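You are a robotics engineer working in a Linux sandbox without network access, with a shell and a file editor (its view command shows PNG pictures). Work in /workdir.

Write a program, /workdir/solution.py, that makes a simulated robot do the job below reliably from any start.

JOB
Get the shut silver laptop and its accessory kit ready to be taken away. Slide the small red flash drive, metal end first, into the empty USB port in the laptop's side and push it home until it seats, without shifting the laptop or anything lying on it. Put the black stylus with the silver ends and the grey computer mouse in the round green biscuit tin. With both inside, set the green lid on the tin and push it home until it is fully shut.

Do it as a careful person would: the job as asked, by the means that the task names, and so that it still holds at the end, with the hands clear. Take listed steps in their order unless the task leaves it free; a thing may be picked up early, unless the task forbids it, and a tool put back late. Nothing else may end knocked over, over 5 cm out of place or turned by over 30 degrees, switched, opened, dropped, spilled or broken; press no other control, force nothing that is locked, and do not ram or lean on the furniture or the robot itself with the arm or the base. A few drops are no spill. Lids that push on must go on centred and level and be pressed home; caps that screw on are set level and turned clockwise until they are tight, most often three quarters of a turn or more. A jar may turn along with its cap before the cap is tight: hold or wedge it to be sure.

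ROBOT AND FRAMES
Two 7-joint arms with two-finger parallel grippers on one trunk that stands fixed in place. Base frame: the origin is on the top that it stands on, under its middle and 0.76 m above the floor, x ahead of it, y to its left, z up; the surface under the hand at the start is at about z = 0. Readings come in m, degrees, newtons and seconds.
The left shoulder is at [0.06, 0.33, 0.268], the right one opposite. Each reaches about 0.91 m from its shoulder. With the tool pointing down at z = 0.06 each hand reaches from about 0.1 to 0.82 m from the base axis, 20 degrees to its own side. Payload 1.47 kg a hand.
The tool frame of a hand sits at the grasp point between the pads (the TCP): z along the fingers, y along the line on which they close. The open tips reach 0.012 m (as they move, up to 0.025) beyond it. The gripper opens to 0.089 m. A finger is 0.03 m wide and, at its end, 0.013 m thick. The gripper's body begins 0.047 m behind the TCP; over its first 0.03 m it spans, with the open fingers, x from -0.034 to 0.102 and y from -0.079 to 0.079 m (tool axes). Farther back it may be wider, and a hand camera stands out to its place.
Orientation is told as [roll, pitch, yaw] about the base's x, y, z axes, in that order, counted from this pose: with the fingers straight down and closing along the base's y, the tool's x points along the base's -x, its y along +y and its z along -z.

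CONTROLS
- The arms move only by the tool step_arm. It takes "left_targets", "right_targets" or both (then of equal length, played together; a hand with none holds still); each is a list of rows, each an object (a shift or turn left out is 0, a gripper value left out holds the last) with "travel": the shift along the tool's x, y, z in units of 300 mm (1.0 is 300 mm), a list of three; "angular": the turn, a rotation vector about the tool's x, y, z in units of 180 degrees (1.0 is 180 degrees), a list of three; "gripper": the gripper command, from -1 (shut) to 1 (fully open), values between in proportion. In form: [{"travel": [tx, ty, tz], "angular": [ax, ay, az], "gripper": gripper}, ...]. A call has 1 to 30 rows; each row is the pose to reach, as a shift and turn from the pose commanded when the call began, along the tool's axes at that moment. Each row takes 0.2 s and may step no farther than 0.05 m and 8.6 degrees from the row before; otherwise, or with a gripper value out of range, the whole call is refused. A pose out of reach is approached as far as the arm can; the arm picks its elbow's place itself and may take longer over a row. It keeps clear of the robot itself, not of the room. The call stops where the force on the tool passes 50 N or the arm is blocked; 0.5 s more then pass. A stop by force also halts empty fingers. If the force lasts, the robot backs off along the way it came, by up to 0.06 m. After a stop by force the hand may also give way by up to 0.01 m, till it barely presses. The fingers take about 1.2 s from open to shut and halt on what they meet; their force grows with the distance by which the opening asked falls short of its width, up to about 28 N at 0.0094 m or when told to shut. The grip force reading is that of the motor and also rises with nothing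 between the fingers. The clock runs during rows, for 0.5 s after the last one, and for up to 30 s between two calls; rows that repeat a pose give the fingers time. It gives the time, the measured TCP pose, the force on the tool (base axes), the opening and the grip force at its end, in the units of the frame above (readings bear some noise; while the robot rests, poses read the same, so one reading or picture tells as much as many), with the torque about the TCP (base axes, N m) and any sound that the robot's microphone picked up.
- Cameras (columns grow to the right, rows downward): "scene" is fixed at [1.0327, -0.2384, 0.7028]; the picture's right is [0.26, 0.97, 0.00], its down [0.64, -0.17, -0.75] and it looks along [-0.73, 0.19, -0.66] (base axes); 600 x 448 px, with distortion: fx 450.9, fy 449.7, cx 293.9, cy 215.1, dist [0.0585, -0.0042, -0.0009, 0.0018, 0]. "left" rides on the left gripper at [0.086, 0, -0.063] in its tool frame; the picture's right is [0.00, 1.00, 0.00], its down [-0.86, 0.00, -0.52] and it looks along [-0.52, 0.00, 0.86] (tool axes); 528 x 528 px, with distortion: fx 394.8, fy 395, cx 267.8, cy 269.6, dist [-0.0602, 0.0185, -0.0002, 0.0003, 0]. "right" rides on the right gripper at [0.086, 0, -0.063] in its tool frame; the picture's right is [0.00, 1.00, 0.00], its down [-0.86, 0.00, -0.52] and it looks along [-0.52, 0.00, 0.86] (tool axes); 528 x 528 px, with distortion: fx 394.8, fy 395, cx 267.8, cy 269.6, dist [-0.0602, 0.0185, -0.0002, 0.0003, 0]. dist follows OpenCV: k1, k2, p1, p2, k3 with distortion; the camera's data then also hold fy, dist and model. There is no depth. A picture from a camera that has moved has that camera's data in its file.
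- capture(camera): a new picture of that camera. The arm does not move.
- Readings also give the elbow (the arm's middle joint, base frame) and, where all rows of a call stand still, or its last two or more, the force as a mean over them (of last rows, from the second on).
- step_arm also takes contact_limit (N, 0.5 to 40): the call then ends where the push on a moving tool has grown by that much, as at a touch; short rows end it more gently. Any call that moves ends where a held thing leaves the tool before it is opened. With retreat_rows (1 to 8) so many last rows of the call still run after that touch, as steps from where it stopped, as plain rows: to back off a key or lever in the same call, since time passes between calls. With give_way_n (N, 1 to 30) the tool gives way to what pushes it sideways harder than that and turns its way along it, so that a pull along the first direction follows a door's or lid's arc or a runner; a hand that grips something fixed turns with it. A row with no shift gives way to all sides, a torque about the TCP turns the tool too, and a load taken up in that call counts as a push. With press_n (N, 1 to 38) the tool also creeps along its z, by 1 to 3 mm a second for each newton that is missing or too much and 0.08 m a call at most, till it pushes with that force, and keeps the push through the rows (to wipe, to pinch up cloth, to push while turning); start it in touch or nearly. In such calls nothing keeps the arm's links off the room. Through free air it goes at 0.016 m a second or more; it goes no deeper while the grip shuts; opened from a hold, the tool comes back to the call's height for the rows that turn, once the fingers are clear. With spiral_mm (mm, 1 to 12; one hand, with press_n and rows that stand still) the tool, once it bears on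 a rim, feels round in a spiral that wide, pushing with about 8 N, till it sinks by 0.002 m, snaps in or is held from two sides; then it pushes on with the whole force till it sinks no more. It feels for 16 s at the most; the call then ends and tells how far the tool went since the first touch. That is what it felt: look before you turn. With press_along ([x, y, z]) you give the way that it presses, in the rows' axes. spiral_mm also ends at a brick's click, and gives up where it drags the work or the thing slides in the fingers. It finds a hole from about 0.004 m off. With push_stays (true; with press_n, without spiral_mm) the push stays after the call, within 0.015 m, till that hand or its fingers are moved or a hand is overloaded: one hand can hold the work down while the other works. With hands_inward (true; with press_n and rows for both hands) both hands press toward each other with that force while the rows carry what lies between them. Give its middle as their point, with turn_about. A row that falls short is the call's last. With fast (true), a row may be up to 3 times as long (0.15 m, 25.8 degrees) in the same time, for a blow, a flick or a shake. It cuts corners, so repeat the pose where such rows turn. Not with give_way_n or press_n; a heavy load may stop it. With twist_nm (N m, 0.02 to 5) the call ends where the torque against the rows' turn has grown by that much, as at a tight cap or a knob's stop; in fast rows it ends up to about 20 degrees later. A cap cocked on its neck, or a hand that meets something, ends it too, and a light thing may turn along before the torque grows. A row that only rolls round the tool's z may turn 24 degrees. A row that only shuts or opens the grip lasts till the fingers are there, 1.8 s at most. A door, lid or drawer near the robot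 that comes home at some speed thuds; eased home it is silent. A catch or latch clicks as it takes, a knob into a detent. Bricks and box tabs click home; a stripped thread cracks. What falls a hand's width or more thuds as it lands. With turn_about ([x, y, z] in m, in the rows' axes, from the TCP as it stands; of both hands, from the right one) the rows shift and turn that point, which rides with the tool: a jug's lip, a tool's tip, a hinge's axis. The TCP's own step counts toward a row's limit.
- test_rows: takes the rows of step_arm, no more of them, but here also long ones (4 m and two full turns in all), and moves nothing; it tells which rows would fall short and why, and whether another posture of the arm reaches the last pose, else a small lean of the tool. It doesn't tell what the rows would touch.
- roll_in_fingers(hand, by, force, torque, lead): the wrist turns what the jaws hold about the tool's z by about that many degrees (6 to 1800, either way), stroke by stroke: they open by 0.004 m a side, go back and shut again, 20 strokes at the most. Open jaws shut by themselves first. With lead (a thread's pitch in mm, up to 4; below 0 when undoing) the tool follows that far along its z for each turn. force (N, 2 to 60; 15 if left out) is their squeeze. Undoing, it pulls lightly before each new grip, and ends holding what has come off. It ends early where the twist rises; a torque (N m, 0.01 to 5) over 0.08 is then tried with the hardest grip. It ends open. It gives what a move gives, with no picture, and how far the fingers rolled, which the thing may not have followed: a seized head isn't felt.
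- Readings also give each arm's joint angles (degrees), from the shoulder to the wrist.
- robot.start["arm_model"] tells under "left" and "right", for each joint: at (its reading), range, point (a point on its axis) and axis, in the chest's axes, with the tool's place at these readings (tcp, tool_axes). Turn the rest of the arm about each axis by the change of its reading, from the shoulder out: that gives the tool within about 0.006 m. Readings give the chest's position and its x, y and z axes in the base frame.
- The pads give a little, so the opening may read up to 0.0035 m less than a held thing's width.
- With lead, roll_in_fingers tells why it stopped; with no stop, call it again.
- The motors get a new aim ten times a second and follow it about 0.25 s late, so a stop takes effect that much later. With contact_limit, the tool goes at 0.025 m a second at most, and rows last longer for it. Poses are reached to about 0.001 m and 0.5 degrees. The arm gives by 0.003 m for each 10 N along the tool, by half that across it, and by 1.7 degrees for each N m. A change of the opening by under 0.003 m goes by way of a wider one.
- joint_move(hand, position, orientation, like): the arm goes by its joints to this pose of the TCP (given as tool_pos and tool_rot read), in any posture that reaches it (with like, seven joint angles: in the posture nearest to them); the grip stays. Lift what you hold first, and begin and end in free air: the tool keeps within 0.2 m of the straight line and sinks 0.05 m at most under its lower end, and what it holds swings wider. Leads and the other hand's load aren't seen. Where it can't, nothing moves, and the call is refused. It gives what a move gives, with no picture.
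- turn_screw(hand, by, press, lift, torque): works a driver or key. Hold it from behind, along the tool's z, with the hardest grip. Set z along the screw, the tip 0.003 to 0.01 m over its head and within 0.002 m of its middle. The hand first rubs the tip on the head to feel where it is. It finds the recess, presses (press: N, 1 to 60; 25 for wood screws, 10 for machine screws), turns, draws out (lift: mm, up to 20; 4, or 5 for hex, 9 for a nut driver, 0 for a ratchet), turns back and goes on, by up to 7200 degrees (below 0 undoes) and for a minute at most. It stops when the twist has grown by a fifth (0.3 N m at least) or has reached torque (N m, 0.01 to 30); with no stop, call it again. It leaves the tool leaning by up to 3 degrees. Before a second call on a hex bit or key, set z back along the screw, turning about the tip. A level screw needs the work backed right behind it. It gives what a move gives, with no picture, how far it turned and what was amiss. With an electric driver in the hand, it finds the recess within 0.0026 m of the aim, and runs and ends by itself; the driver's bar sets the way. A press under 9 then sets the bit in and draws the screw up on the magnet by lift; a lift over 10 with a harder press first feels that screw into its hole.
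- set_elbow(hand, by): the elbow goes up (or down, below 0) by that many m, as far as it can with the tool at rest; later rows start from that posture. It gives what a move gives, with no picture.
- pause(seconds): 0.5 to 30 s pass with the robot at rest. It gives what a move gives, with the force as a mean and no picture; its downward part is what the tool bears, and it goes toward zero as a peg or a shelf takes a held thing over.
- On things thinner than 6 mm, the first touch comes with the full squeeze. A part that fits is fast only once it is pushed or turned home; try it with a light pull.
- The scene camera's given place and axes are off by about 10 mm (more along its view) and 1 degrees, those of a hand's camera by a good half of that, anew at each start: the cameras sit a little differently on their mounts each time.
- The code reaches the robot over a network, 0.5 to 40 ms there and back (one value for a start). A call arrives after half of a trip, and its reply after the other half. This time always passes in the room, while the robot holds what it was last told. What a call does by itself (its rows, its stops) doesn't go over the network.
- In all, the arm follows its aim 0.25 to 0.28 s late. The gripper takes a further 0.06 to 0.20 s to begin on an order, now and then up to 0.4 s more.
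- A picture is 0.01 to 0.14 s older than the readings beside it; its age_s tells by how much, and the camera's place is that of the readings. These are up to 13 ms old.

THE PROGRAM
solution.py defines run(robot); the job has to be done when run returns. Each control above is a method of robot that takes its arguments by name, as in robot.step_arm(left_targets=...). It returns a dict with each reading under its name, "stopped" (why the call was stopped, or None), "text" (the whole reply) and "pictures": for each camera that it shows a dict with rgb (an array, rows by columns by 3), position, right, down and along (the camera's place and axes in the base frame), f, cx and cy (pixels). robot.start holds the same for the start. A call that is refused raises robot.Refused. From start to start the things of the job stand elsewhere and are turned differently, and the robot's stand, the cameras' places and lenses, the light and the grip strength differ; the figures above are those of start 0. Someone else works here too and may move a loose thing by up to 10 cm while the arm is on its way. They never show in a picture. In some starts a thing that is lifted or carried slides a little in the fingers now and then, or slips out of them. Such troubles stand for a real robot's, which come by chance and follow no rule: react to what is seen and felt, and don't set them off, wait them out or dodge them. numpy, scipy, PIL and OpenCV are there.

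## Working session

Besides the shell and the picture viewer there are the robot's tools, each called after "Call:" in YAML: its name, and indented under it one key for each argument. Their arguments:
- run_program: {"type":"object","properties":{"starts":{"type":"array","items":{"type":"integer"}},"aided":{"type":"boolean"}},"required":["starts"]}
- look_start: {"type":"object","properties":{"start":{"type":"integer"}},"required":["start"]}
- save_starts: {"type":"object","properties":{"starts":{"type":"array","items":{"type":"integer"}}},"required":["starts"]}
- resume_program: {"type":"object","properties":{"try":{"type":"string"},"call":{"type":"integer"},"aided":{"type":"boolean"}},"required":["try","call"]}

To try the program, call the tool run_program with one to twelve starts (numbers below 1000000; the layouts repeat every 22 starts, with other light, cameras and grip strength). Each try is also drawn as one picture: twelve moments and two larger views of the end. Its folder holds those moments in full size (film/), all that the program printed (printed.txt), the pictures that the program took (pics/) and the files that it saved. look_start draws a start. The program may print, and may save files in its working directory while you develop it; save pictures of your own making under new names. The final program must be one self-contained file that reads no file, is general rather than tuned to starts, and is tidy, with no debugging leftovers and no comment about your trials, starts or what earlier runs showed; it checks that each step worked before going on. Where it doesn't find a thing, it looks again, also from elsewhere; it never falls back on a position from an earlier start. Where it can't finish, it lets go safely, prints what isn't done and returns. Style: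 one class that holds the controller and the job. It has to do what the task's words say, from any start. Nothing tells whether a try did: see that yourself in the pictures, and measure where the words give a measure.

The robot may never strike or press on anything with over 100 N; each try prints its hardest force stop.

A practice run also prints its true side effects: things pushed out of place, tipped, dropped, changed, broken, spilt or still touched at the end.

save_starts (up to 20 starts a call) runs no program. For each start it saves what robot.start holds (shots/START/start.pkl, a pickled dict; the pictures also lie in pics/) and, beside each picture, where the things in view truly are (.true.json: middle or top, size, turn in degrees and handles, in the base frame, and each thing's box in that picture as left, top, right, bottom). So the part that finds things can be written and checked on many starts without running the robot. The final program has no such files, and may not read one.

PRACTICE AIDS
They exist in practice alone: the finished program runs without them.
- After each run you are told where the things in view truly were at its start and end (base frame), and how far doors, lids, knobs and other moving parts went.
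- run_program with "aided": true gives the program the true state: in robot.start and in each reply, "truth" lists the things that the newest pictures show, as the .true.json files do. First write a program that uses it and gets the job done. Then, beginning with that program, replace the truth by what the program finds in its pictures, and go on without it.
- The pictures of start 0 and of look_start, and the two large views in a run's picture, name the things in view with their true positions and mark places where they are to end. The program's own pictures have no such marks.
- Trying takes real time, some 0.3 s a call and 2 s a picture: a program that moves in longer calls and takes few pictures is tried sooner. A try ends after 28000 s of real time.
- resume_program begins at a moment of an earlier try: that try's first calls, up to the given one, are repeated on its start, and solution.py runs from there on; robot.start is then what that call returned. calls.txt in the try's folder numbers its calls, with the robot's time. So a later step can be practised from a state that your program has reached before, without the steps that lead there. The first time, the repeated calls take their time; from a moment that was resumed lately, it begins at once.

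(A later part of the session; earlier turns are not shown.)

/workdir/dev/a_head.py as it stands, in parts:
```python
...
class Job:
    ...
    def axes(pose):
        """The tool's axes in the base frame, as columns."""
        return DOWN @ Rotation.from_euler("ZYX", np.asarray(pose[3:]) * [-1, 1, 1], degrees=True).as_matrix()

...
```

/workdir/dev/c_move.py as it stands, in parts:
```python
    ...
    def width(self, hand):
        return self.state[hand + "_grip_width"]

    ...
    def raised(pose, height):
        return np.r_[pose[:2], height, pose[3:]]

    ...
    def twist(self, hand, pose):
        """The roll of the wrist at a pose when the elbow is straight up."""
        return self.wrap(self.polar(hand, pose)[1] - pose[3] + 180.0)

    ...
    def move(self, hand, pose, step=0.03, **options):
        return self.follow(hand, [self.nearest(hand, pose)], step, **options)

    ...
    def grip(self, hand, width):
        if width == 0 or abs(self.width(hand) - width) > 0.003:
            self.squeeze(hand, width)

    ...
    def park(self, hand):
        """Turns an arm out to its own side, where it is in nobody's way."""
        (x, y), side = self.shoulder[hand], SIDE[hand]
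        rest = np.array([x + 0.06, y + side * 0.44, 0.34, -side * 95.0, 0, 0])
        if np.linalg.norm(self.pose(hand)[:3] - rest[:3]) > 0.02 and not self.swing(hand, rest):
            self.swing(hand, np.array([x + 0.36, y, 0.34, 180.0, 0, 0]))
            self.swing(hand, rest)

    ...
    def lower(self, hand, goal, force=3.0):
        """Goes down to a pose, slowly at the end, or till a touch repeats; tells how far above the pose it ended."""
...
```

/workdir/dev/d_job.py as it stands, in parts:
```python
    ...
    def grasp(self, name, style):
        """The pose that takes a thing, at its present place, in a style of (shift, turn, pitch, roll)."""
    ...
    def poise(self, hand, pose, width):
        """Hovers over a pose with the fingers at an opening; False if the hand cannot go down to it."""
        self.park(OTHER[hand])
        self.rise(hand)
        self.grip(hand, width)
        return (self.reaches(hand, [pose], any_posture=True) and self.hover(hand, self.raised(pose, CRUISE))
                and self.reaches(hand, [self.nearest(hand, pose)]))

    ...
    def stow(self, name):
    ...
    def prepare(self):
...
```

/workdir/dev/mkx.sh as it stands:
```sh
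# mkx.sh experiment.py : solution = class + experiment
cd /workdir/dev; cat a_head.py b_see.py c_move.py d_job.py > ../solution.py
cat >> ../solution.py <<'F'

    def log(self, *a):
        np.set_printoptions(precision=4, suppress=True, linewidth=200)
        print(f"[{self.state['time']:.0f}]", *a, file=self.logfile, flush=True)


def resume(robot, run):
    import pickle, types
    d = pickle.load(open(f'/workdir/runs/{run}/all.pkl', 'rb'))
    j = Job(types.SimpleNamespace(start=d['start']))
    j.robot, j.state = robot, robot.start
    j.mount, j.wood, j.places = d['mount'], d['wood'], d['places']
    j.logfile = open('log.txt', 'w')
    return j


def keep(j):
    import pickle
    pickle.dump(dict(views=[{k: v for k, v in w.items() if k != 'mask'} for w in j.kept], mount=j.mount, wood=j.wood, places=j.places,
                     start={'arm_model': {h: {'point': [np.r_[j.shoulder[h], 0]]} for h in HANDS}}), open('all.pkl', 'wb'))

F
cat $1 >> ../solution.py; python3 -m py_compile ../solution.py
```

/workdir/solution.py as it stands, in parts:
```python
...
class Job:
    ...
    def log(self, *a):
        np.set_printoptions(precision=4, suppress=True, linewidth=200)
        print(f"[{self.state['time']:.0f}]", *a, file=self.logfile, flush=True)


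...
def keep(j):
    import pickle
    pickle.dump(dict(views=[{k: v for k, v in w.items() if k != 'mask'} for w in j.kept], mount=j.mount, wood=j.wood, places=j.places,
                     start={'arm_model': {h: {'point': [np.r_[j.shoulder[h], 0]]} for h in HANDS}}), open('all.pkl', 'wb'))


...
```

```bash
cd /workdir; cat dev/b_see.py; sed -n 268,295p dev/d_job.py
```

```text
    # ---------------------------------------------------------------- pictures

    def camera(self, view, mount=None):
        """Place and axes of the camera that took a view, corrected for how it sits on its mount."""
        mount = self.mount[view["hand"]] if mount is None else mount
        lens = np.column_stack([view[key] for key in ("right", "down", "along")])
        return view["position"] + lens @ mount[3:], lens @ Rotation.from_rotvec(mount[:3]).as_matrix()

    def project(self, view, points):
        origin, lens = self.camera(view)
        local = (points - origin) @ lens
        x, y = (local[..., k] / np.maximum(local[..., 2], 1e-3) for k in (0, 1))
        k1, k2, p1, p2, k3 = view["dist"]
        r = np.minimum(x * x + y * y, 1.5)
        gain = 1 + r * (k1 + r * (k2 + r * k3))
        return (view["cx"] + view["f"] * (x * gain + 2 * p1 * x * y + p2 * (r + 2 * x * x)),
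                view["cy"] + view["fy"] * (y * gain + 2 * p2 * x * y + p1 * (r + 2 * y * y)))

    def unhidden(self, view):
        """Mask of the pixels that the hand's own fingers leave free."""
        if "mask" not in view:
            mask = np.ones(view["rgb"].shape[:2], np.uint8)
            for box in self.gripper(view["width"])[:4]:
                corners = view["pose"][:3] + np.array(list(product(*box))) @ self.axes(view["pose"]).T
                pixels = np.column_stack(self.project(view, corners)).astype(np.int32)
                cv2.fillConvexPoly(mask, cv2.convexHull(pixels), 0)
            view["mask"] = cv2.erode(mask, np.ones((9, 9), np.uint8)) > 0
        return view["mask"]

    def colours(self, view, points):
        """Red, green and blue at a two-dimensional array of points; NaN where they are not in view."""
        u, v = (np.clip(c, -9, 9999).astype(np.float32) for c in self.project(view, points))
        image = np.where(self.unhidden(view)[..., None], view["rgb"] + np.float32(3), np.float32("nan"))
        return np.moveaxis(cv2.remap(image, u, v, cv2.INTER_LINEAR, borderValue=(np.nan,) * 3), -1, 0)

    def tone(self, view, points, name):
        """How well the colour at each point suits a tone, 0 to 1. Colours are judged against the desk's wood."""
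        def over(value, limit, soft):
            return np.clip((value - limit) / soft + 0.5, 0, 1)

        red, green, blue = self.colours(view, points)
        wood = self.wood[view["hand"]]
        tint, cool, light = np.log(green / red * wood[0] / wood[1]), blue / green, green / wood[1]
        if name == "wood":
            return over(-tint, -0.22, 0.05) * over(-cool, -0.48, 0.05)
        if name == "green":
            return over(tint, 0.55, 0.3) * over(-cool, -0.74, 0.1)
        if name == "grey":
            return over(tint, 0.29, 0.2) * over(cool, 0.55, 0.25) * over(-tint, -0.72, 0.1) * over(light, 0.4, 0.2)
        shades = {
            "red": over(cool - tint, 0.82, 0.2) * over(-tint, -0.12, 0.1),
            "black": over(tint, 0.1, 0.1) * over(cool, 0.5, 0.1) * over(-cool, -1.05, 0.1) * over(-light, -0.75, 0.2),
        }
        shades["neutral"] = np.maximum(shades["black"], over(tint, 0.27, 0.12))
        shades["any"] = np.maximum(shades["neutral"], shades["red"])
        return shades[name]

    def calibrate(self):
        """Learns the wood's colour and the cameras' mounts from the grain that several views share."""
        sift = cv2.SIFT_create(1500, contrastThreshold=0.008, edgeThreshold=15)
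        marks, samples = [], {hand: [] for hand in HANDS}
        for number, view in enumerate(self.views):
            hue, saturation, value = cv2.split(cv2.cvtColor(view["rgb"], cv2.COLOR_RGB2HSV))
            wood = cv2.medianBlur(((hue < 25) & (saturation > 130) & (value > 40)).astype(np.uint8), 5)
            wood = cv2.erode(wood, np.ones((9, 9), np.uint8))
            samples[view["hand"]].append(view["rgb"][wood > 0][::16])
            keys, codes = sift.detectAndCompute(cv2.cvtColor(view["rgb"], cv2.COLOR_RGB2GRAY), wood)
            if keys:
                matrix = np.array([[view["f"], 0, view["cx"]], [0, view["fy"], view["cy"]], [0, 0, 1]])
                pixels = np.array([[key.pt] for key in keys]) - 0.25
                rays = np.insert(cv2.undistortPoints(pixels, matrix, np.array(view["dist"]))[:, 0], 2, 1, axis=1)
                origin, lens = self.camera(view)
                ways = rays @ lens.T
                marks.append((number, rays, codes / 512, origin - ways * origin[2] / ways[:, 2:]))
        self.wood = {hand: np.median(np.concatenate(samples[hand]), axis=0) + 3 for hand in HANDS}
        pairs = []
        for (i, rays_i, codes_i, desk_i), (j, rays_j, codes_j, desk_j) in combinations(marks, 2):
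            likeness = codes_i @ codes_j.T
            best = likeness.argmax(axis=1)
            good = (likeness.max(axis=1) > 0.9) & (np.linalg.norm(desk_i - desk_j[best], axis=1) < 0.035)
            pairs.append((np.full(good.sum(), i), np.full(good.sum(), j), rays_i[good], rays_j[best[good]]))
        i, j, rays_i, rays_j = (np.concatenate(part) for part in zip(*pairs))

        def misfit(mounts):
            cameras = [self.camera(view, mounts.reshape(2, 6)[HANDS.index(view["hand"])]) for view in self.views]
            origins, lenses = (np.array(part) for part in zip(*cameras))
            ways = np.einsum("nij,nj->ni", lenses[i], rays_i)
            seen = np.einsum("nji,nj->ni", lenses[j], origins[i] - ways * origins[i, 2:] / ways[:, 2:] - origins[j])
            return np.r_[400 * (seen[:, :2] / seen[:, 2:] - rays_j[:, :2]).ravel(), 30 * mounts]

        mounts = np.zeros(12)
        for scale in (5.0, 2.0, 0.8):
            mounts = least_squares(misfit, mounts, loss="cauchy", f_scale=scale, x_scale=0.01).x
        self.mount = dict(zip(HANDS, mounts.reshape(2, 6)))

    # ---------------------------------------------------------------- finding things

    def chart(self, views, points, tone):
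        """A tone at the points, averaged over views with the steepest and nearest counting most."""
        total = weight = 1e-12
        for view in views:
            value = self.tone(view, points, tone)
            ray = points - self.camera(view)[0]
            share = np.isfinite(value) * ray[..., 2] ** 4 / np.einsum("...i,...i", ray, ray) ** 3
            total, weight = total + share * np.nan_to_num(value), weight + share
        return np.where(weight > 1e-9, total / weight, np.nan)

    @staticmethod
    def cover(chart, stencil):
        """The mean of a chart under a stencil that is laid on each cell; what is off the chart counts as nothing."""
        return cv2.filter2D(chart, -1, stencil / stencil.sum(), borderType=cv2.BORDER_CONSTANT)

    def search(self, name, views, near=None):
        """The likeliest places of a thing, best first: it fills its shape and stands out from what is round it."""
        shape = SHAPES[name]
        cell, border = shape.cell, 0.012
        if near is None:
            xs, ys = np.arange(-0.14, 0.85, cell), np.arange(-0.8, 0.8, cell)
        else:
            xs, ys = (np.arange(c - 0.14 - shape.length, c + 0.14 + shape.length, cell) for c in near[:2])
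        grid = np.stack(np.meshgrid(xs, ys, [shape.high], indexing="ij"), axis=-1)[:, :, 0]
        fill, surround = (np.nan_to_num(self.chart(views, grid, tone), nan=0.3).astype(np.float32)
                          for tone in (shape.fill, shape.surround))
        reach = int((np.hypot(shape.length, shape.width) + border) / cell) + 2
        offsets = np.moveaxis(np.mgrid[-reach:reach + 1, -reach:reach + 1], 0, -1) * cell
        yaws = [0.0] if shape.length == shape.width else np.arange(0.0, 180.0, 5.0)
        best, best_yaw = np.full(fill.shape, -1.0), np.zeros(fill.shape)
        for yaw in yaws:
            along, across = np.moveaxis(offsets @ self.flat(yaw)[:2, :2].T, -1, 0)
            distance = self.outside(shape, along, across)
            inner = (distance < -0.0015) & (np.abs(along) < (0.036 if "stylus" in name else 1))
            outer = (distance > 0.003) & (distance < border)
            score = self.cover(fill, inner) * self.cover(1 - surround, outer) ** 2
            best, best_yaw = np.maximum(best, score), np.where(score > best, yaw, best_yaw)
        peaks = np.argwhere((best == ndimage.maximum_filter(best, int(0.08 / cell))) & (best > 0.2))
        found = [(best[a, b], np.array([xs[a], ys[b], best_yaw[a, b]])) for a, b in peaks]
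        return sorted(found, key=lambda item: -item[0])[:5]

    def edges(self, view, points, normals, span, tone):
        """Where a tone ends along each normal (NaN if it does not), and which of the points are in view."""
        steps = np.linspace(-span, span, 41)
        profile = self.tone(view, points[:, None] + normals[:, None] * steps[:, None], tone)
        seen = np.isfinite(profile).all(axis=1)
        fall = np.nan_to_num(-np.diff(profile, axis=1))
        strength = ndimage.convolve1d(fall, np.ones(19), axis=1, mode="constant")
        window = np.abs(np.arange(40) - strength.argmax(axis=1)[:, None]) <= 9
        drop = np.maximum(fall, 0) * window + 1e-9
        shift = drop @ (steps[1:] + steps[:-1]) / 2 / drop.sum(axis=1)
        return np.where(strength.max(axis=1) > 0.5, shift, np.nan), seen

    def trace(self, shape, view, place):
        """Fits a shape's outline to the edges in a view: its place, how much of what shows agrees, and which points."""
        points, normals = self.outline(shape)
        place = np.array(place, float)
        for span in shape.cell * np.array([4.0, 2.0, 1.0]):
            facing = normals @ self.flat(place[2])
            rim = self.spot(place, points)
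            rim[:, 2] = np.where(np.einsum("ni,ni->n", facing, self.camera(view)[0] - rim) > 0, shape.low, shape.high)
            shift, seen = self.edges(view, rim, facing, span, shape.edge)
            found = seen & np.isfinite(shift)
            if found.mean() < 0.15:
                return place, 0.0, found
            design = np.column_stack([facing[:, :2], np.cross(points, normals)[:, 2], np.ones(len(points))])[found]
            fit = least_squares(lambda x: np.r_[design @ x - shift[found], x * [0.1, 0.1, 0.003, 2]], np.zeros(4),
                                loss="cauchy", f_scale=span / 5, x_scale=[1e-3, 1e-3, 1e-2, 1e-3]).x
            place += [fit[0], fit[1], np.degrees(fit[2])]
        agree = found.copy()
        agree[found] = np.abs(design @ fit - shift[found]) < 0.6 * span
        return place, agree.sum() / max(seen.sum(), 0.55 * len(points)), agree

    def locate(self, name, views, near=None, strictness=1.0):
        """Notes where the views show a thing, if they do. Only near a known place will a part of its outline do."""
        shape = SHAPES[name]
        guesses = self.search(name, views, near)
        if near is not None:
            scores = [score for score, at in guesses if np.linalg.norm(at[:2] - near[:2]) < 0.02]
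            guesses.append((max([0.62] + scores), near))
        best = needed = strictness * shape.sure
        self.notes, self.cands = [], []  # DEV
        for score, guess in guesses:
            traces = [self.trace(shape, view, guess) for view in views]
            traces = sorted((t for t in traces if t[1] > 0.45), key=lambda t: -t[1])[:3]
            if not traces:
                continue
            place = np.median([t[0] for t in traces], axis=0)
            if near is not None:
                place[2] = near[2] + self.wrap(place[2] - near[2], 180.0)
            if name == "drive":
                ends = self.spot(place, list(product((0.026, -0.026), (-0.003, 0, 0.003), [0.005]))).reshape(2, 3, 3)
                metal = np.nan_to_num(self.chart(views, ends, "grey")).mean(axis=1)
                place[2] += 180.0 * metal.argmax()
                score *= metal.max() > 0.3
            support = np.any([t[2] for t in traces], axis=0).mean() if near is None else traces[0][1]
            if score * support > best:
                best, self.places[name] = score * support, place
            self.notes.append(f'{score:.2f}/{support:.2f}')  # DEV
            self.cands.append((score * support, score, support, place))  # DEV
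        self.log('  locate', name, best > needed, self.places.get(name), *self.notes)
        return best > needed

    def orient(self, name, views):
        """Turns a thing's place round if its telltale points are then filled better."""
        points = np.insert(TELLTALES[name], 2, SHAPES[name].high, axis=1)
        places = self.places[name] + [[0, 0, 0], [0, 0, 180.0]]
        fill = self.chart(views, np.array([self.spot(place, points) for place in places]), SHAPES[name].fill)
        self.log('  orient', name, np.nan_to_num(fill).mean(axis=1))
        self.places[name] = places[np.nan_to_num(fill).sum(axis=1).argmax()]

    def on_its_back(self, views):
        """Whether the mouse is in the views, and its dark wheel in none of them."""
        spots = product((-0.032, -0.024, 0.024, 0.032), np.linspace(-0.009, 0.009, 7), (-0.01, 0, 0.01))
        points = self.spot(self.places["mouse"], [[along, across + aside, 0.033] for along, across, aside in spots])
        light = np.concatenate([self.colours(view, points.reshape(-1, 3, 3)).sum(axis=0) for view in views])
        contrast = light[:, 1] / light[:, ::2].min(axis=1)
        self.log('  wheel', np.nanmin(contrast))
        return np.isfinite(contrast).any() and np.nanmin(contrast) > 0.85

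    def fallen_lid(self, views):
        """Fits the lid to the green in the views however it lies, notes its place and gives its height and axes."""
        shape = SHAPES["lid"]
        rings = np.concatenate([self.outline(shape, 24)[0] * scale for scale in (0.5, 0.9, 0.98, 1.03, 1.08, 1.2)])
        rings[:, 2] = (shape.low + shape.high) / 2

        def tilted(trials):
            return Rotation.from_rotvec(np.insert(trials[3:], 2, 0, axis=0).T).as_matrix()

        def misfit(trials):
            points = trials[:3].T[:, None] + np.einsum("sij,nj->sni", tilted(trials), rings)
            inner, outer = np.split(np.nan_to_num(self.chart(views, points, "green"), nan=0.3), 2, axis=1)
            return inner.mean(axis=1) * (outer.mean(axis=1) - 1)

        bounds = [(c - 0.25, c + 0.25) for c in self.places["lid"][:2]] + [(-0.01, 0.13), (-0.9, 0.9), (-0.9, 0.9)]
        fit = differential_evolution(misfit, bounds, popsize=20, maxiter=120, tol=1e-3, seed=0, polish=False,
                                     updating="deferred", vectorized=True)
        self.log('  fallen lid', fit.fun, fit.x, fit.nit)
        if fit.fun > -0.6:
            return None, None
        self.places["lid"] = np.r_[fit.x[:2], 0.0]
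        return fit.x[2], tilted(fit.x)

    def port_in(self, view, side, reach):
        """The middle of a port's dark mouth within reach of a place on the laptop's side, or None."""
        cell = 0.0002
        along, up = np.arange(-reach - 0.008, reach + 0.008, cell), np.arange(-0.003, 0.021, cell)
        grid = self.spot(side, np.stack(np.meshgrid([0.0], along, up, indexing="ij"), axis=-1)[0])
        shade = np.log(self.colours(view, grid).sum(axis=0))

        def patch(wide, high, sideways, upward):
            size = (round(wide / cell), round(high / cell))
            mean = ndimage.uniform_filter(np.nan_to_num(shade), size) / np.maximum(
                ndimage.uniform_filter(np.isfinite(shade) * 1.0, size), 1e-6)
            return ndimage.shift(mean, (-sideways / cell, -upward / cell), order=1)

        mouth = np.maximum.reduce([patch(0.004, 0.003, k, 0) for k in (-0.0036, 0, 0.0036)])
        frame = np.minimum.reduce([patch(0.001, 0.003, k, 0) for k in (-0.007, 0.007)]
                                  + [patch(0.010, 0.001, 0, k) for k in (-0.0034, 0.0034)])
        score = np.where(np.isfinite(shade) & (np.abs(up - PORT_HEIGHT) < 0.004), frame - mouth, 0)
        a, b = np.unravel_index(score.argmax(), score.shape)
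        self.log('  port score', score[a, b], along[a], up[b])
        if score[a, b] < 0.5:
            return None
        labels = ndimage.label(score > 0.7 * score[a, b])[0]
        origin = self.camera(view)[0]
        ray = grid[labels == labels[a, b]].mean(axis=0) - origin
        return np.r_[(origin + ray * (PORT_HEIGHT - origin[2]) / ray[2])[:2], side[2]]

    def drive_in_hand(self, view, front):
        """How far ahead and aside of a point in the tool frame the held drive's red body ends; NaN if not seen."""
        axes, half = self.axes(view["pose"]), SHAPES["drive"].width
        unmasked = dict(view, mask=np.True_)

        def edge(offset, normal, span):
            line = front + offset + np.linspace(-0.003, 0.003, 9)[:, None] * np.cross(normal, UP)
            shifts = self.edges(unmasked, view["pose"][:3] + line @ axes.T, np.tile(axes @ normal, (9, 1)), span, "red")
            return np.nanmedian(shifts[0]) if np.isfinite(shifts[0]).any() else np.nan

        sides = [edge([0.005, sign * half, 0], [0, sign, 0], 0.0025) for sign in (1, -1)]
        return edge([0, 0, 0], [-1, 0, 0], 0.007), (sides[0] - sides[1]) / 2

    def in_tin(self, name, view):
        """Whether a thing's outline shows on the smooth floor of the tin; if so, the room it takes is noted."""
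        shape, cell = SHAPES[name], 0.001
        offsets = np.moveaxis(np.mgrid[-100:101, -100:101], 0, -1) * cell
        floor = np.insert(offsets + self.places["tin"][:2], 2, TIN_FLOOR + shape.low, axis=2)
        slope = ndimage.gaussian_gradient_magnitude(np.log(self.colours(view, floor).sum(axis=0)), 1.0)
        marks = (slope > (0.07 if name == "stylus" else 0.045)) & (np.linalg.norm(offsets, axis=2) < 0.088)
        marks = ndimage.binary_dilation(marks, iterations=2) * 1.0
        found = []
        for yaw in np.arange(0.0, 180.0, 4.0):
            ring = np.abs(self.outside(shape, *np.moveaxis(offsets @ self.flat(yaw)[:2, :2].T, -1, 0))) < cell
            share = self.cover(marks, ring)
            found.append((share.max(), [*offsets.reshape(-1, 2)[share.argmax()], yaw]))
        share, place = max(found)
        self.log('in tin', name, round(share, 2), np.array(place))
        if share > 0.8:
            self.packed = self.spot(place, self.outline(shape, 24)[0])
        return share > 0.8
            for slack in (0.001, 0.0015, 0.002, 0.003):
                self.pick("drive", self.spot(port, [-0.033, 0, 0]))
                if self.insert(port, slack):
                    return self.let_go()
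                self.set_down(here=True)
            self.find("laptop")
        raise RuntimeError("the drive would not seat in the port")

    # ---------------------------------------------------------------- after a fall

    def tumble(self, place):
        """Poses that grip the mouse at a place, stand it on its nose past the upright, and lay it down beyond."""
        steps = [(0.022, 0.028, 50), (0.022, 0.1, 50), (0.022, 0.1, -50), (0.022, 0.066, -50), (-0.018, 0.064, -35),
                 (-0.075, 0.026, 0)]
        return [np.r_[self.spot(place, [along, 0, height]), place[2], pitch, 0] for along, height, pitch in steps]

    def clearings(self):
        """Hands and places in the middle of the desk with room for turning the mouse over, the best first."""
        here, cell = self.places["mouse"], 0.004
        grid = np.moveaxis(np.mgrid[0:0.7:cell, -0.6:0.6:cell, 0:1], 0, -1)[:, :, 0]
        along, across, _ = np.moveaxis((grid - [*here[:2], 0]) @ self.flat(here[2]).T, -1, 0)
        bare = (self.chart(self.views, grid, "wood") > 0.4) | (self.outside(SHAPES["mouse"], along, across) < 0.025)
        room = ndimage.distance_transform_edt(bare, cell)
        track, options = np.linspace([-0.1, 0, 0], [0.1, 0, 0], 11), []
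        for place in product(np.arange(0.2, 0.55, 0.03), np.arange(-0.39, 0.4, 0.03), range(0, 360, 30)):
            rows, columns, _ = ((self.spot(place, track) - grid[0, 0]) / cell).astype(int).T
            cost = 30 * max(0.095 - room[rows, columns].min(), 0) + np.linalg.norm(place[:2] - here[:2])
            poses = self.tumble(place)[::3]
```

```bash
cd /workdir; for f in runs/071*/log.txt runs/070*/log.txt; do echo $f; grep -e roll -e NOW -e DONE -e Error $f | cut -c1-260; done
```

```text
runs/071_start1160/log.txt
[92] roll 50 {'name': 'computer mouse', 'centre': [0.328, -0.152, 0.019], 'size': [0.063, 0.112, 0.038], 'yaw': 111.0, 'tilt': 0, 'foot_top_z': [0.0, 0.038]}
[115] roll 60 {'name': 'computer mouse', 'centre': [0.342, -0.128, 0.019], 'size': [0.063, 0.112, 0.038], 'yaw': 76.0, 'tilt': 0, 'foot_top_z': [0.0, 0.038]}
[141] roll 70 {'name': 'computer mouse', 'centre': [0.372, -0.121, 0.019], 'size': [0.063, 0.112, 0.038], 'yaw': 93.0, 'tilt': 14, 'foot_top_z': [-0.007, 0.045]}
[165] roll 40 {'name': 'computer mouse', 'centre': [0.372, -0.154, 0.019], 'size': [0.063, 0.112, 0.038], 'yaw': 81.0, 'tilt': 0, 'foot_top_z': [0.0, 0.038]}
[188] roll 55 {'name': 'computer mouse', 'centre': [0.371, -0.125, 0.019], 'size': [0.063, 0.112, 0.038], 'yaw': 82.0, 'tilt': 0, 'foot_top_z': [0.0, 0.038]}
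[210] roll 65 {'name': 'computer mouse', 'centre': [0.366, -0.117, 0.019], 'size': [0.063, 0.112, 0.038], 'yaw': 97.0, 'tilt': 14, 'foot_top_z': [-0.007, 0.045]}
[233] roll 45 {'name': 'computer mouse', 'centre': [0.364, -0.148, 0.019], 'size': [0.063, 0.112, 0.038], 'yaw': 75.0, 'tilt': 0, 'foot_top_z': [0.0, 0.038]}
[256] roll 75 {'name': 'computer mouse', 'centre': [0.341, -0.112, 0.019], 'size': [0.063, 0.112, 0.038], 'yaw': 112.0, 'tilt': 0, 'foot_top_z': [0.0, 0.038]}
[256] NOW STOW
[309] DONE
runs/070_start1166/log.txt
runs/070_start1168/log.txt
runs/070_start1170/log.txt
runs/070_start1176/log.txt
runs/070_start1178/log.txt
runs/070_start1180/log.txt
```

```bash
cd /workdir; ls runs/065_start1138 runs/065_start1138/pics | tail -30; tail -30 runs/065_start1138/log.txt | cut -c1-240; tail -25 runs/065_start1138/calls.txt | cut -c1-200; ls runs | grep 1138
```

```text
film.png
log.txt
pics
printed.txt
res.txt
solution.py

runs/065_start1138/pics:
000_left.json
000_left.png
000_right.json
000_right.png
000_scene.json
000_scene.png
018_right.json
018_right.png
026_right.json
026_right.png
042_right.json
042_right.png
058_right.json
058_right.png
073_right.json
073_right.png
084_right.json
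084_right.png
101_right.json
101_right.png
111_right.json
111_right.png
[20]   stop right [   0.2975   -0.168     0.1639 -160.3      11.7      -0.3   ] stopped in row 8 (right hand): the held thing left the tool; the commanded pose is now the None
[27]   stop right [   0.2957   -0.1678    0.1607 -163.       35.       -0.1   ] None None
[28]   stop right [   0.2957   -0.1677    0.1607 -163.       35.       -0.1   ] None None
[50]   stop right [  0.3612  -0.1889   0.0267 179.7     11.9      0.    ] stopped in row 6 (right hand): the force on the tool changed by as much as was asked; the  None
[70]   stop right [   0.3597   -0.1873    0.0466 -179.8      12.        0.    ] stopped in row 5 (right hand): the force on the tool changed by as much as was asked; the  None
[71]   stop right [  0.361   -0.1898   0.0339 179.9     12.4     -0.1   ] stopped in row 1 (right hand): the force on the tool changed by as much as was asked; the  None
[72]   stop right [  0.3613  -0.1896   0.0339 179.8     12.3     -0.1   ] stopped in row 2 (right hand): the force on the tool changed by as much as was asked; the  None
[94]   stop right [  0.3595  -0.1898   0.0284 180.      34.8     -0.4   ] stopped in row 7 (right hand): the force on the tool changed by as much as was asked; the  None
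[108]   stop right [   0.3653   -0.1969    0.1657 -175.6      11.7       0.1   ] stopped in row 13 (right hand): the held thing left the tool; the commanded pose is now th thud
[134]   stop right [  0.3617  -0.1888   0.0251 179.8     11.8      0.2   ] stopped in row 6 (right hand): the force on the tool changed by as much as was asked; the  None
64 110.0 s step_arm
65 111.3 s step_arm
66 111.4 s capture
67 111.4 s test_rows
68 113.4 s joint_move
69 113.4 s test_rows
70 115.3 s step_arm
71 117.7 s step_arm
72 119.7 s step_arm
73 121.4 s step_arm
74 122.5 s step_arm
75 126.3 s step_arm
76 132.2 s step_arm
77 134.1 s step_arm
78 135.8 s step_arm
79 137.2 s step_arm
80 137.2 s capture
81 138.2 s step_arm
82 140.5 s step_arm
83 142.3 s step_arm
84 144.0 s step_arm
85 147.3 s step_arm
86 149.1 s step_arm
87 150.4 s step_arm
88 150.4 s capture
053_start1138
054_start1138
055_start1138
065_start1138
076_start1138
```

```bash
cd /workdir; grep -n "tilt" runs/06*/log.txt runs/05*/log.txt 2>/dev/null| grep -E "'tilt': (6|7|8|9)[0-9],|'tilt': 1[01][0-9]," | cut -c1-260 | head -20; ls dev/x*.py; cat dev/x50.py dev/x51.py 2>/dev/null | head -80
```

```text
dev/x1.py
dev/x2.py
dev/x3.py
dev/x4.py
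dev/x40.py
dev/x41.py
dev/x42.py
dev/x43.py
dev/x44.py
dev/x45.py
dev/x46.py
dev/x47.py
dev/x48.py
dev/x49.py
dev/x5.py
dev/x50.py
dev/x51.py
dev/x52.py
dev/x6.py
dev/x7.py
dev/x8.py

def run(robot):
    import pickle, traceback
    j = resume(robot, '074_start1332')
    views = pickle.load(open('/workdir/runs/074_start1332/all.pkl', 'rb'))['views'][:14]
    try:
        if j.locate("spare stylus", views):
            j.orient("spare stylus", views)
        j.dropped = True
        j.put_back("spare stylus")
        j.review()
        j.log('DONE')
    except Exception:
        traceback.print_exc(file=j.logfile)
    j.look('right'); keep(j)

def run(robot):
    import pickle, traceback, types
    d = pickle.load(open('/workdir/runs/074_start1332/all.pkl', 'rb'))
    j = Job(types.SimpleNamespace(start=d['start']))
    j.robot, j.state = robot, robot.start
    j.logfile = open('log.txt', 'w')
    try:
        views = j.survey(); j.calibrate(); j.locate('tin', views)
        j.places['mouse'] = np.array([0.36, -0.19, 0.0]); j.dropped = True
        j.stow('mouse')
        j.log('DONE')
    except Exception:
        traceback.print_exc(file=j.logfile)
    keep(j)
```

```bash
cd /workdir/dev; cat > x53.py <<'E'

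def truth(robot, cams=('right', 'scene')):
    for cam in cams:
        for t in robot.capture(camera=cam)['truth']:
            if t['name'] == 'computer mouse':
                return t


def run(robot):
    import traceback
    j = Job(robot)
    j.logfile = open('log.txt', 'w')
    h = 'right'
    try:
        j.prepare()
        t = next(t for t in robot.start['truth'] if t['name'] == 'computer mouse')
        j.park('left')
        for roll, up in ((72, 0.008), (80, 0.008), (76, 0.012), (86, 0.004), (68, 0.008), (90, 0.008), (82, 0.012), (78, 0.0)):
            j.places['mouse'] = np.r_[t['centre'][:2], t['yaw'] - 90]
            turn = 0 if abs(j.twist(h, np.r_[t['centre'][:2], 0, t['yaw'] - 90])) < 90 else 180
            pose = j.grasp('mouse', (0.0, turn, 0, 0))
            pose[2] += up
            j.poise(h, pose, 0.084)
            j.move(h, j.raised(pose, 0.08))
            j.lower(h, pose)
            j.grip(h, 0.0)
            j.move(h, j.raised(pose, 0.11))
            j.move(h, np.array([0.36, -0.17, 0.11, 180, 0, 0]))
            p = np.array([0.36, -0.17, 0.11, 180, 0, roll])
            if (j.axes(p)[1, 2] < 0): p[5] = -roll
            j.move(h, p)
            j.move(h, j.raised(p, 0.045), 0.004, contact_limit=2.0)
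            j.log('low', j.pose(h), j.width(h))
            j.move(h, j.raised(p, j.pose(h)[2] + 0.005))
            j.grip(h, j.width(h) + 0.008)
            j.move(h, np.r_[j.pose(h)[:3] - 0.06 * j.axes(p)[:, 2], j.pose(h)[3:]], 0.045)
            j.move(h, np.array([0.36, -0.2, 0.27, 180, 0, 0]))
            t = truth(robot)
            j.log('roll', roll, t)
            if t['tilt'] > 40:
                break
        j.places['mouse'] = np.r_[t['centre'][:2], 0.0] + [0.04, 0.03, 0]
        j.dropped = True
        j.log('NOW STOW')
        if t['tilt'] > 40:
            j.stow('mouse')
        j.log('DONE')
    except Exception:
        traceback.print_exc(file=j.logfile)
    keep(j)
E
sh mkx.sh x53.py; echo built
```

```text
built
```

Call:
run_program:
  starts: [1160,1182]
  aided: true

```text
start 1160: the program ran to its end; ended at 485 s after 329 calls; force stops 0; side effects: none; picture: runs/079_start1160/film.png
truly, at the start (base frame, m): stylus middle [0.205, -0.243, 0.005], turned -177.0 degrees; tin top [0.253, 0.037, 0.004], turned -31.0 degrees; computer mouse middle [0.299, -0.156, 0.019], turned 105.0 degrees; biscuit tin middle [0.253, 0.037, 0.043], turned -31.0 degrees; kitchen scale tare button middle [0.503, 0.135, 0.06], slid to -0.0 (shut 0.0, open 0.002); kitchen scale middle [0.589, 0.19, 0.053], turned -90.0 degrees; laptop lid middle [0.548, 0.15, 0.014], turned to -0.0 degrees (shut 0.0, open 105.0); memory card middle [0.342, -0.315, 0.001], turned -20.0 degrees; mug middle [0.48, -0.41, 0.053], turned 115.0 degrees; notebook middle [0.59, 0.19, 0.037], turned 0.0 degrees; laptop middle [0.55, 0.15, 0.007], turned -85.0 degrees; lid middle [0.28, 0.31, 0.017], turned -90.0 degrees; flash drive middle [0.486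, -0.12, 0.004], turned -90.0 degrees; notebook middle [0.59, 0.19, 0.025], turned 0.0 degrees; stylus stand middle [0.575, -0.31, 0.025], turned -90.0 degrees; pencil middle [0.669, -0.344, 0.089], turned -9.0 degrees
truly, at the end (base frame, m): stylus middle [0.205, -0.243, 0.005], turned -177.0 degrees; tin top [0.226, 0.063, 0.004], turned -32.0 degrees; computer mouse middle [0.198, 0.062, 0.023], turned 92.0 degrees; biscuit tin middle [0.226, 0.063, 0.043], turned -32.0 degrees; kitchen scale tare button middle [0.503, 0.135, 0.06], slid to -0.0 (shut 0.0, open 0.002); power bank middle [0.315, 0.77, 0.012], turned -90.0 degrees; lid middle [0.28, 0.31, 0.017], turned -90.0 degrees; flash drive middle [0.486, -0.12, 0.004], turned -90.0 degrees; laptop lid middle [0.548, 0.15, 0.014], turned to -0.0 degrees (shut 0.0, open 105.0); laptop middle [0.55, 0.15, 0.007], turned -85.0 degrees; kitchen scale middle [0.589, 0.19, 0.053], turned -90.0 degrees; charging cord middle [0.373, 0.634, 0.002]; notebook middle [0.59, 0.19, 0.037], turned 0.0 degrees
truly, parts that move: kitchen scale tare button slides from 0 (shut) to 2 (open) mm: -0 at the start, -0 to -0 on the way, -0 at the end; laptop lid turns from 0 (shut) to 105 (open) degrees: -0 at the start, -0 to -0 on the way, -0 at the end; kitchen timer dial turns from 0 (shut) to 355 (open) degrees: 0 at the start, 0 to 0 on the way, 0 at the end

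start 1182: the program ran to its end; ended at 459 s after 311 calls; force stops 0; side effects: none; picture: runs/079_start1182/film.png
truly, at the start (base frame, m): stylus middle [0.205, -0.243, 0.005], turned -177.0 degrees; tin top [0.253, 0.037, 0.004], turned -31.0 degrees; computer mouse middle [0.299, -0.156, 0.019], turned 105.0 degrees; biscuit tin middle [0.253, 0.037, 0.043], turned -31.0 degrees; kitchen scale tare button middle [0.503, 0.135, 0.06], slid to -0.0 (shut 0.0, open 0.002); kitchen scale middle [0.589, 0.19, 0.053], turned -90.0 degrees; notebook middle [0.59, 0.19, 0.037], turned 0.0 degrees; laptop lid middle [0.548, 0.15, 0.014], turned to -0.0 degrees (shut 0.0, open 105.0); memory card middle [0.342, -0.315, 0.001], turned -20.0 degrees; notebook middle [0.59, 0.19, 0.025], turned 0.0 degrees; laptop middle [0.55, 0.15, 0.007], turned -85.0 degrees; mug middle [0.48, -0.41, 0.053], turned 115.0 degrees; flash drive middle [0.486, -0.12, 0.004], turned -90.0 degrees; stylus stand middle [0.575, -0.31, 0.025], turned -90.0 degrees; pencil middle [0.669, -0.344, 0.089], turned -9.0 degrees; lid middle [0.28, 0.31, 0.017], turned -90.0 degrees
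truly, at the end (base frame, m): stylus middle [0.204, -0.25, 0.004], turned 176.0 degrees; tin top [0.253, 0.037, 0.004], turned -31.0 degrees; computer mouse middle [0.236, 0.018, 0.023], turned 123.0 degrees; biscuit tin middle [0.253, 0.037, 0.043], turned -31.0 degrees; power bank middle [0.315, 0.77, 0.012], turned -90.0 degrees; kitchen scale tare button middle [0.503, 0.135, 0.06], slid to -0.0 (shut 0.0, open 0.002); lid middle [0.28, 0.31, 0.017], turned -90.0 degrees; flash drive middle [0.486, -0.12, 0.004], turned -90.0 degrees; charging cord middle [0.373, 0.634, 0.002]
truly, parts that move: kitchen scale tare button slides from 0 (shut) to 2 (open) mm: -0 at the start, -0 to -0 on the way, -0 at the end; laptop lid turns from 0 (shut) to 105 (open) degrees: -0 at the start, -0 to -0 on the way, -0 at the end; kitchen timer dial turns from 0 (shut) to 355 (open) degrees: 0 at the start, 0 to 0 on the way, 0 at the end
```

```bash
cd /workdir; for f in runs/079*/log.txt; do echo $f; sed -n '/low /,$p' $f | cut -c1-220; done
```

```text
runs/079_start1160/log.txt
[91] low [  0.3585  -0.1696   0.0552 179.6      0.      71.5   ] 0.0623
[97] roll 72 {'name': 'computer mouse', 'centre': [0.344, -0.056, 0.018], 'size': [0.063, 0.112, 0.038], 'yaw': -39.0, 'tilt': 164, 'foot_top_z': [-0.013, 0.049]}
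[97] NOW STOW
[103]   locate mouse True [ 0.3426 -0.0558 52.26  ] 0.62/0.82
[105]   locate mouse True [ 0.3429 -0.0554 52.205 ] 0.62/0.77 0.62/0.77
[105]   wheel 1.0260915
[159] clearings [[0.82, 0.38, -0.21, 150.0], [0.9, 0.35, -0.18, 150.0]] right
[164]   locate mouse True [ 0.3429 -0.0557 52.1872] 0.61/0.75 0.62/0.76
[164]   orient mouse [0.7314 0.367 ]
[172] approach mouse right (-0.012, 195, 35, 10) (np.float64(15.21), np.float64(12.8), np.float64(-0.017), 0) [ 31. -36.  -1. 151.  39.  49. -63.]
[176]   locate mouse True [ 0.3445 -0.0552 52.6536] 0.61/0.78 0.37/0.49 0.62/0.80
[176]  descend mouse shift [1.7034 0.4    0.     0.4663 0.     0.    ]
[179]   stop right [   0.3358   -0.0709    0.092  -112.9      34.9      10.2   ] stopped in row 3 (right hand): the force on the tool changed by as much as was asked; the  None
[180]   stop right [   0.3358   -0.071     0.0917 -112.9      34.9      10.2   ] stopped in row 1 (right hand): the force on the tool changed by as much as was asked; the  None
[199] nudged [-0.0378  0.0396  0.0012  0.2411 -0.1    -0.    ] [0.5, -0.8, -0.6]
[265]   locate tin True [ 0.2265  0.0629 -0.    ] 1.00/1.00 0.62/1.00
[273]   locate mouse True [ 0.343  -0.0555 52.3531] 0.96/0.83 0.96/0.82
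[273]   orient mouse [0.6053 0.3566]
[281] approach mouse right (-0.012, 180, 25, 10) (np.float64(1.65), np.float64(0.8), np.float64(0.006), 0) [ 22. -36.  12. 148.  32.  50. -39.]
[283]   locate mouse True [ 0.3442 -0.0557 53.0012] 0.95/0.88 0.95/0.84
[283]  descend mouse shift [ 1.2977 -0.3015 -0.      0.6481  0.      0.    ]
[291]   locate mouse True [ 0.3447 -0.0553 54.0558] 0.87/0.80 0.87/0.79
[291]  descend mouse shift [0.8127 0.2663 0.     1.0545 0.     0.    ]
[293]  closed mouse 0.0569 [   0.3365   -0.0716    0.0364 -127.2      25.1       9.7   ]
[304]   stop right [  0.3969  -0.215    0.0364 -30.1     25.1      9.5   ] stopped in row 5 (right hand): the force on the tool changed by as much as was asked; the  None
[324]  gripped 0.0636
[330]   stop right [  0.3607  -0.1984   0.0749 150.1    -50.2     -0.1   ] stopped in row 1 (right hand): the force on the tool changed by as much as was asked; the  None
[331]   stop right [  0.3605  -0.1986   0.0747 150.     -50.1     -0.3   ] stopped in row 2 (right hand): the force on the tool changed by as much as was asked; the  None
[331]  stood 0.0747
[335]  tumbling [  0.3966  -0.2181   0.0649 150.2    -35.1      0.3   ] 0.0632 7.3 [0.8, 0.4, 0.6]
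[338]  tumbling [  0.4441  -0.249    0.0271 149.8      0.1     -0.1   ] 0.0632 6.0 [-0.2, 0.5, 3.0]
[350]   locate mouse True [  0.4211  -0.242  149.4908] 0.92/0.88
[353]   locate mouse True [  0.4212  -0.2421 149.523 ] 0.94/0.90 0.94/0.90
[353]   wheel 0.46184888
[355]   locate mouse True [  0.4213  -0.2421 149.4582] 0.94/0.89 0.94/0.89
[355]   orient mouse [0.3781 0.6208]
[363] approach mouse right (0.016, 180, 12, 0) (np.float64(0.0), np.float64(0.0), np.float64(0.17), 0) [ 33. -26. -14. 136. -17.  62.  58.]
[366]   locate mouse True [  0.4232  -0.2418 328.2561] 0.92/0.92 0.92/0.92
[366]  descend mouse shift [ 1.8064  0.042   0.     -1.2021  0.      0.    ]
[374]   locate mouse False [  0.4232  -0.2418 328.2561]
[433]   locate tin True [ 0.2263  0.0627 -0.0001] 0.99/1.00 0.99/1.00
[442]   locate mouse True [  0.344   -0.1858 329.1291] 0.93/0.93
[442]   orient mouse [0.6155 0.3689]
[451] approach mouse right (0.016, 0, 12, 0) (np.float64(0.0), np.float64(0.0), np.float64(0.106), 0) [  18.  -22.   -0.  131.    9.   79. -134.]
[454]   locate mouse True [  0.3448  -0.1848 330.7161] 0.94/0.90 0.94/0.89
[454]  descend mouse shift [1.1054 1.3911 0.     1.587  0.     0.    ]
[462]   locate mouse True [  0.3473  -0.1845 329.3026] 0.82/0.80 0.82/0.78
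[462]  descend mouse shift [ 2.2268 -0.1083  0.     -1.4135  0.      0.    ]
[463]  closed mouse 0.0628 [  0.3621  -0.1923   0.0254 -29.3     12.       0.    ]
[463] berth mouse 0.39 (np.float64(0.5653252139911595), array([ 0.2163,  0.0626,  0.0294,  0.7   , 12.    ,  0.    ]))
[469]   locate tin True [0.2269 0.0634 0.    ] 0.52/0.78 0.62/0.78
[477]   stop right [ 0.2182  0.0635  0.0291  0.9    12.      0.    ] stopped in row 6 (right hand): the force on the tool changed by as much as was asked; the  None
[477]  lowered -0.0002999999999999947 0.0624
[485]   locate tin True [ 0.2264  0.0631 -0.    ] 1.00/1.00 1.00/1.00
[485] in tin mouse 1.0 [-0.028  0.     8.   ]
[485] DONE
runs/079_start1182/log.txt
[91] low [  0.3602  -0.17     0.0553 179.9     -0.1     71.6   ] 0.0635
[97] roll 72 {'name': 'computer mouse', 'centre': [0.364, -0.109, 0.019], 'size': [0.063, 0.112, 0.038], 'yaw': 94.0, 'tilt': 14, 'foot_top_z': [-0.007, 0.045]}
[117]   stop right [  0.3605  -0.1706   0.0626 180.      -0.1     80.1   ] stopped in row 14 (right hand): the force on the tool changed by as much as was asked; the None
[117] low [  0.3605  -0.1706   0.0626 180.      -0.1     80.1   ] 0.0625
[123] roll 80 {'name': 'computer mouse', 'centre': [0.368, -0.109, 0.019], 'size': [0.063, 0.112, 0.038], 'yaw': 61.0, 'tilt': 0, 'foot_top_z': [0.0, 0.038]}
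[142]   stop right [  0.3597  -0.1704   0.0589 179.9     -0.1     75.7   ] stopped in row 15 (right hand): the force on the tool changed by as much as was asked; the None
[142] low [  0.3597  -0.1704   0.0589 179.9     -0.1     75.7   ] 0.0629
[148] roll 76 {'name': 'computer mouse', 'centre': [0.355, -0.102, 0.019], 'size': [0.063, 0.112, 0.038], 'yaw': 84.0, 'tilt': 14, 'foot_top_z': [-0.007, 0.045]}
[169]   stop right [   0.3589   -0.1702    0.0668 -179.9      -0.2      86.    ] stopped in row 13 (right hand): the force on the tool changed by as much as was asked; the None
[169] low [   0.3589   -0.1702    0.0668 -179.9      -0.2      86.    ] 0.0628
[176] roll 86 {'name': 'computer mouse', 'centre': [0.32, -0.131, 0.018], 'size': [0.063, 0.112, 0.038], 'yaw': -25.0, 'tilt': 164, 'foot_top_z': [-0.013, 0.049]}
[176] NOW STOW
[182]   locate mouse True [ 0.318  -0.1309 66.4051] 0.95/0.87
[184]   locate mouse True [ 0.3181 -0.1299 65.9194] 0.95/0.86 0.95/0.86
[184]   wheel 0.98807275
[237] clearings [[0.95, 0.47, -0.21, 180.0], [0.98, 0.32, -0.18, 150.0]] right
[241]   locate mouse True [ 0.3178 -0.1302 66.0018] 0.96/0.82 0.27/0.49 0.96/0.84
[241]   orient mouse [0.5944 0.3703]
[249] approach mouse right (0.008, 180, 12, 0) (np.float64(0.14), np.float64(0.3), np.float64(0.011), 0) [  3. -42.  25. 145.  27.  67. -52.]
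[251]   locate mouse True [ 0.3191 -0.1322 68.317 ] 0.96/0.86 0.28/0.48 0.96/0.86
[251]  descend mouse shift [ 1.0159 -1.8761  0.      2.3153  0.      0.    ]
[259]   locate mouse True [ 0.316  -0.1335 60.6901] 0.73/0.79 0.73/0.82
[259]  descend mouse shift [-2.3761 -1.659  -0.     -7.6269  0.      0.    ]
[261]  closed mouse 0.0635 [   0.3229   -0.1263    0.0252 -111.5      12.3       0.2   ]
[271]   stop right [ 0.4623 -0.2076  0.0733  0.1    12.6     0.2   ] stopped in row 4 (right hand): the held thing left the tool; the commanded pose is now the None
[275]   stop right [ 0.4637 -0.2081  0.0269  0.1    12.      0.2   ] stopped in row 5 (right hand): the force on the tool changed by as much as was asked; the  None
[291]   stop right [  0.4497  -0.21     0.0543 179.7     50.1      0.6   ] stopped in row 3 (right hand): the force on the tool changed by as much as was asked; the  None
[292]   stop right [   0.4492   -0.2097    0.0547 -180.       50.1       0.1   ] stopped in row 1 (right hand): the force on the tool changed by as much as was asked; the  None
[299]   locate mouse True [  0.4274  -0.159  189.3122] 0.92/0.83
[307]   locate mouse True [  0.4286  -0.1607 189.1423] 0.84/0.89 0.84/0.89
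[307]   wheel 1.0440376
[362] clearings [[0.66, 0.38, -0.21, 150.0], [0.74, 0.38, -0.21, 330.0]] right
[368]   locate mouse True [  0.4287  -0.1602 190.4307] 0.83/0.93 0.83/0.86
[368]   orient mouse [0.6003 0.3691]
[378] approach mouse right (0.016, 0, 12, 0) (np.float64(0.0), np.float64(0.0), np.float64(0.067), 0) [ 31. -26.  -3. 138.  -6.  57.  20.]
[380]   locate mouse True [  0.426   -0.1597 192.0693] 0.86/0.77 0.27/0.50 0.86/0.78
[380]  descend mouse shift [-2.5659 -0.0464  0.      1.6387  0.      0.    ]
[388]   locate mouse True [  0.421   -0.1641 187.5681] 0.66/0.57 0.66/0.60
[388]  descend mouse shift [-5.221  -3.0243 -0.     -4.5012  0.      0.    ]
[389]  closed mouse 0.0635 [   0.4082   -0.1634    0.0262 -167.7      12.        0.    ]
[393]   stop right [  0.3651  -0.2001   0.1649 151.5     12.2      0.1   ] stopped in row 12 (right hand): the held thing left the tool; the commanded pose is now th thud
[393] set down mouse False 0.0
[403]   locate mouse True [  0.2506  -0.2086 544.8366] 0.79/0.93
[407]   locate mouse True [  0.2504  -0.2083 544.3205] 0.85/0.89 0.85/0.89
[407]   wheel 0.37103447
[411]   locate mouse True [  0.2501  -0.2086 544.3958] 0.87/0.88 0.87/0.88
[411]   orient mouse [0.3653 0.5954]
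[422] approach mouse right (0.016, 0, 12, 0) (np.float64(0.0), np.float64(0.0), np.float64(0.07), 0) [  48.  -39.  -17.  141.   -4.   88. -148.]
[424]   locate mouse True [  0.2509  -0.2073 723.1805] 0.82/0.89 0.82/0.89
[424]  descend mouse shift [ 0.8541  0.9686  0.     -1.2153  0.      0.    ]
[432]   locate mouse True [  0.2523  -0.2086 724.8146] 0.73/0.82 0.73/0.82
[432]  descend mouse shift [ 1.331  -0.7411 -0.      1.6341  0.      0.    ]
[434]  closed mouse 0.063 [ 0.2692 -0.2052  0.0269  3.1    11.9    -0.3   ]
[434] berth mouse 0.32 (np.float64(0.5275798606470375), array([ 0.2508,  0.0297,  0.0311, 33.1   , 11.9   ,  0.    ]))
[439]   locate tin True [ 0.2529  0.038  -0.0001] 0.55/0.79 0.62/0.79
[447]   stop right [ 0.2518  0.0294  0.031  33.     11.7     0.2   ] stopped in row 6 (right hand): the force on the tool changed by as much as was asked; the  None
[447]  lowered -5.5560931825179155e-05 0.063
[459]   locate tin True [0.2522 0.0373 0.0001] 1.00/1.00 1.00/1.00
[459] in tin mouse 0.95 [-0.016 -0.019 32.   ]
[459] DONE
```

```bash
cd /workdir/dev; python3 - <<'E'
s=open('x53.py').read()
s=s.replace("((72, 0.008), (80, 0.008), (76, 0.012), (86, 0.004), (68, 0.008), (90, 0.008), (82, 0.012), (78, 0.0))",
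 "[(rng.uniform(66, 88), rng.uniform(0.002, 0.012)) for _ in range(12)]")
s=s.replace("    h = 'right'\n","    h = 'right'\n    rng = np.random.default_rng(int(robot.start['pictures']['scene']['rgb'].sum()))\n")
s=s.replace("j.pose(h)[3:]], 0.045)","j.pose(h)[3:]], rng.choice([0.003, 0.008, 0.02]))")
s=s.replace("t['tilt'] > 40","50 < t['tilt'] < 130")
open('x54.py','w').write(s)
E
sh mkx.sh x54.py; echo built
```

```text
built
```

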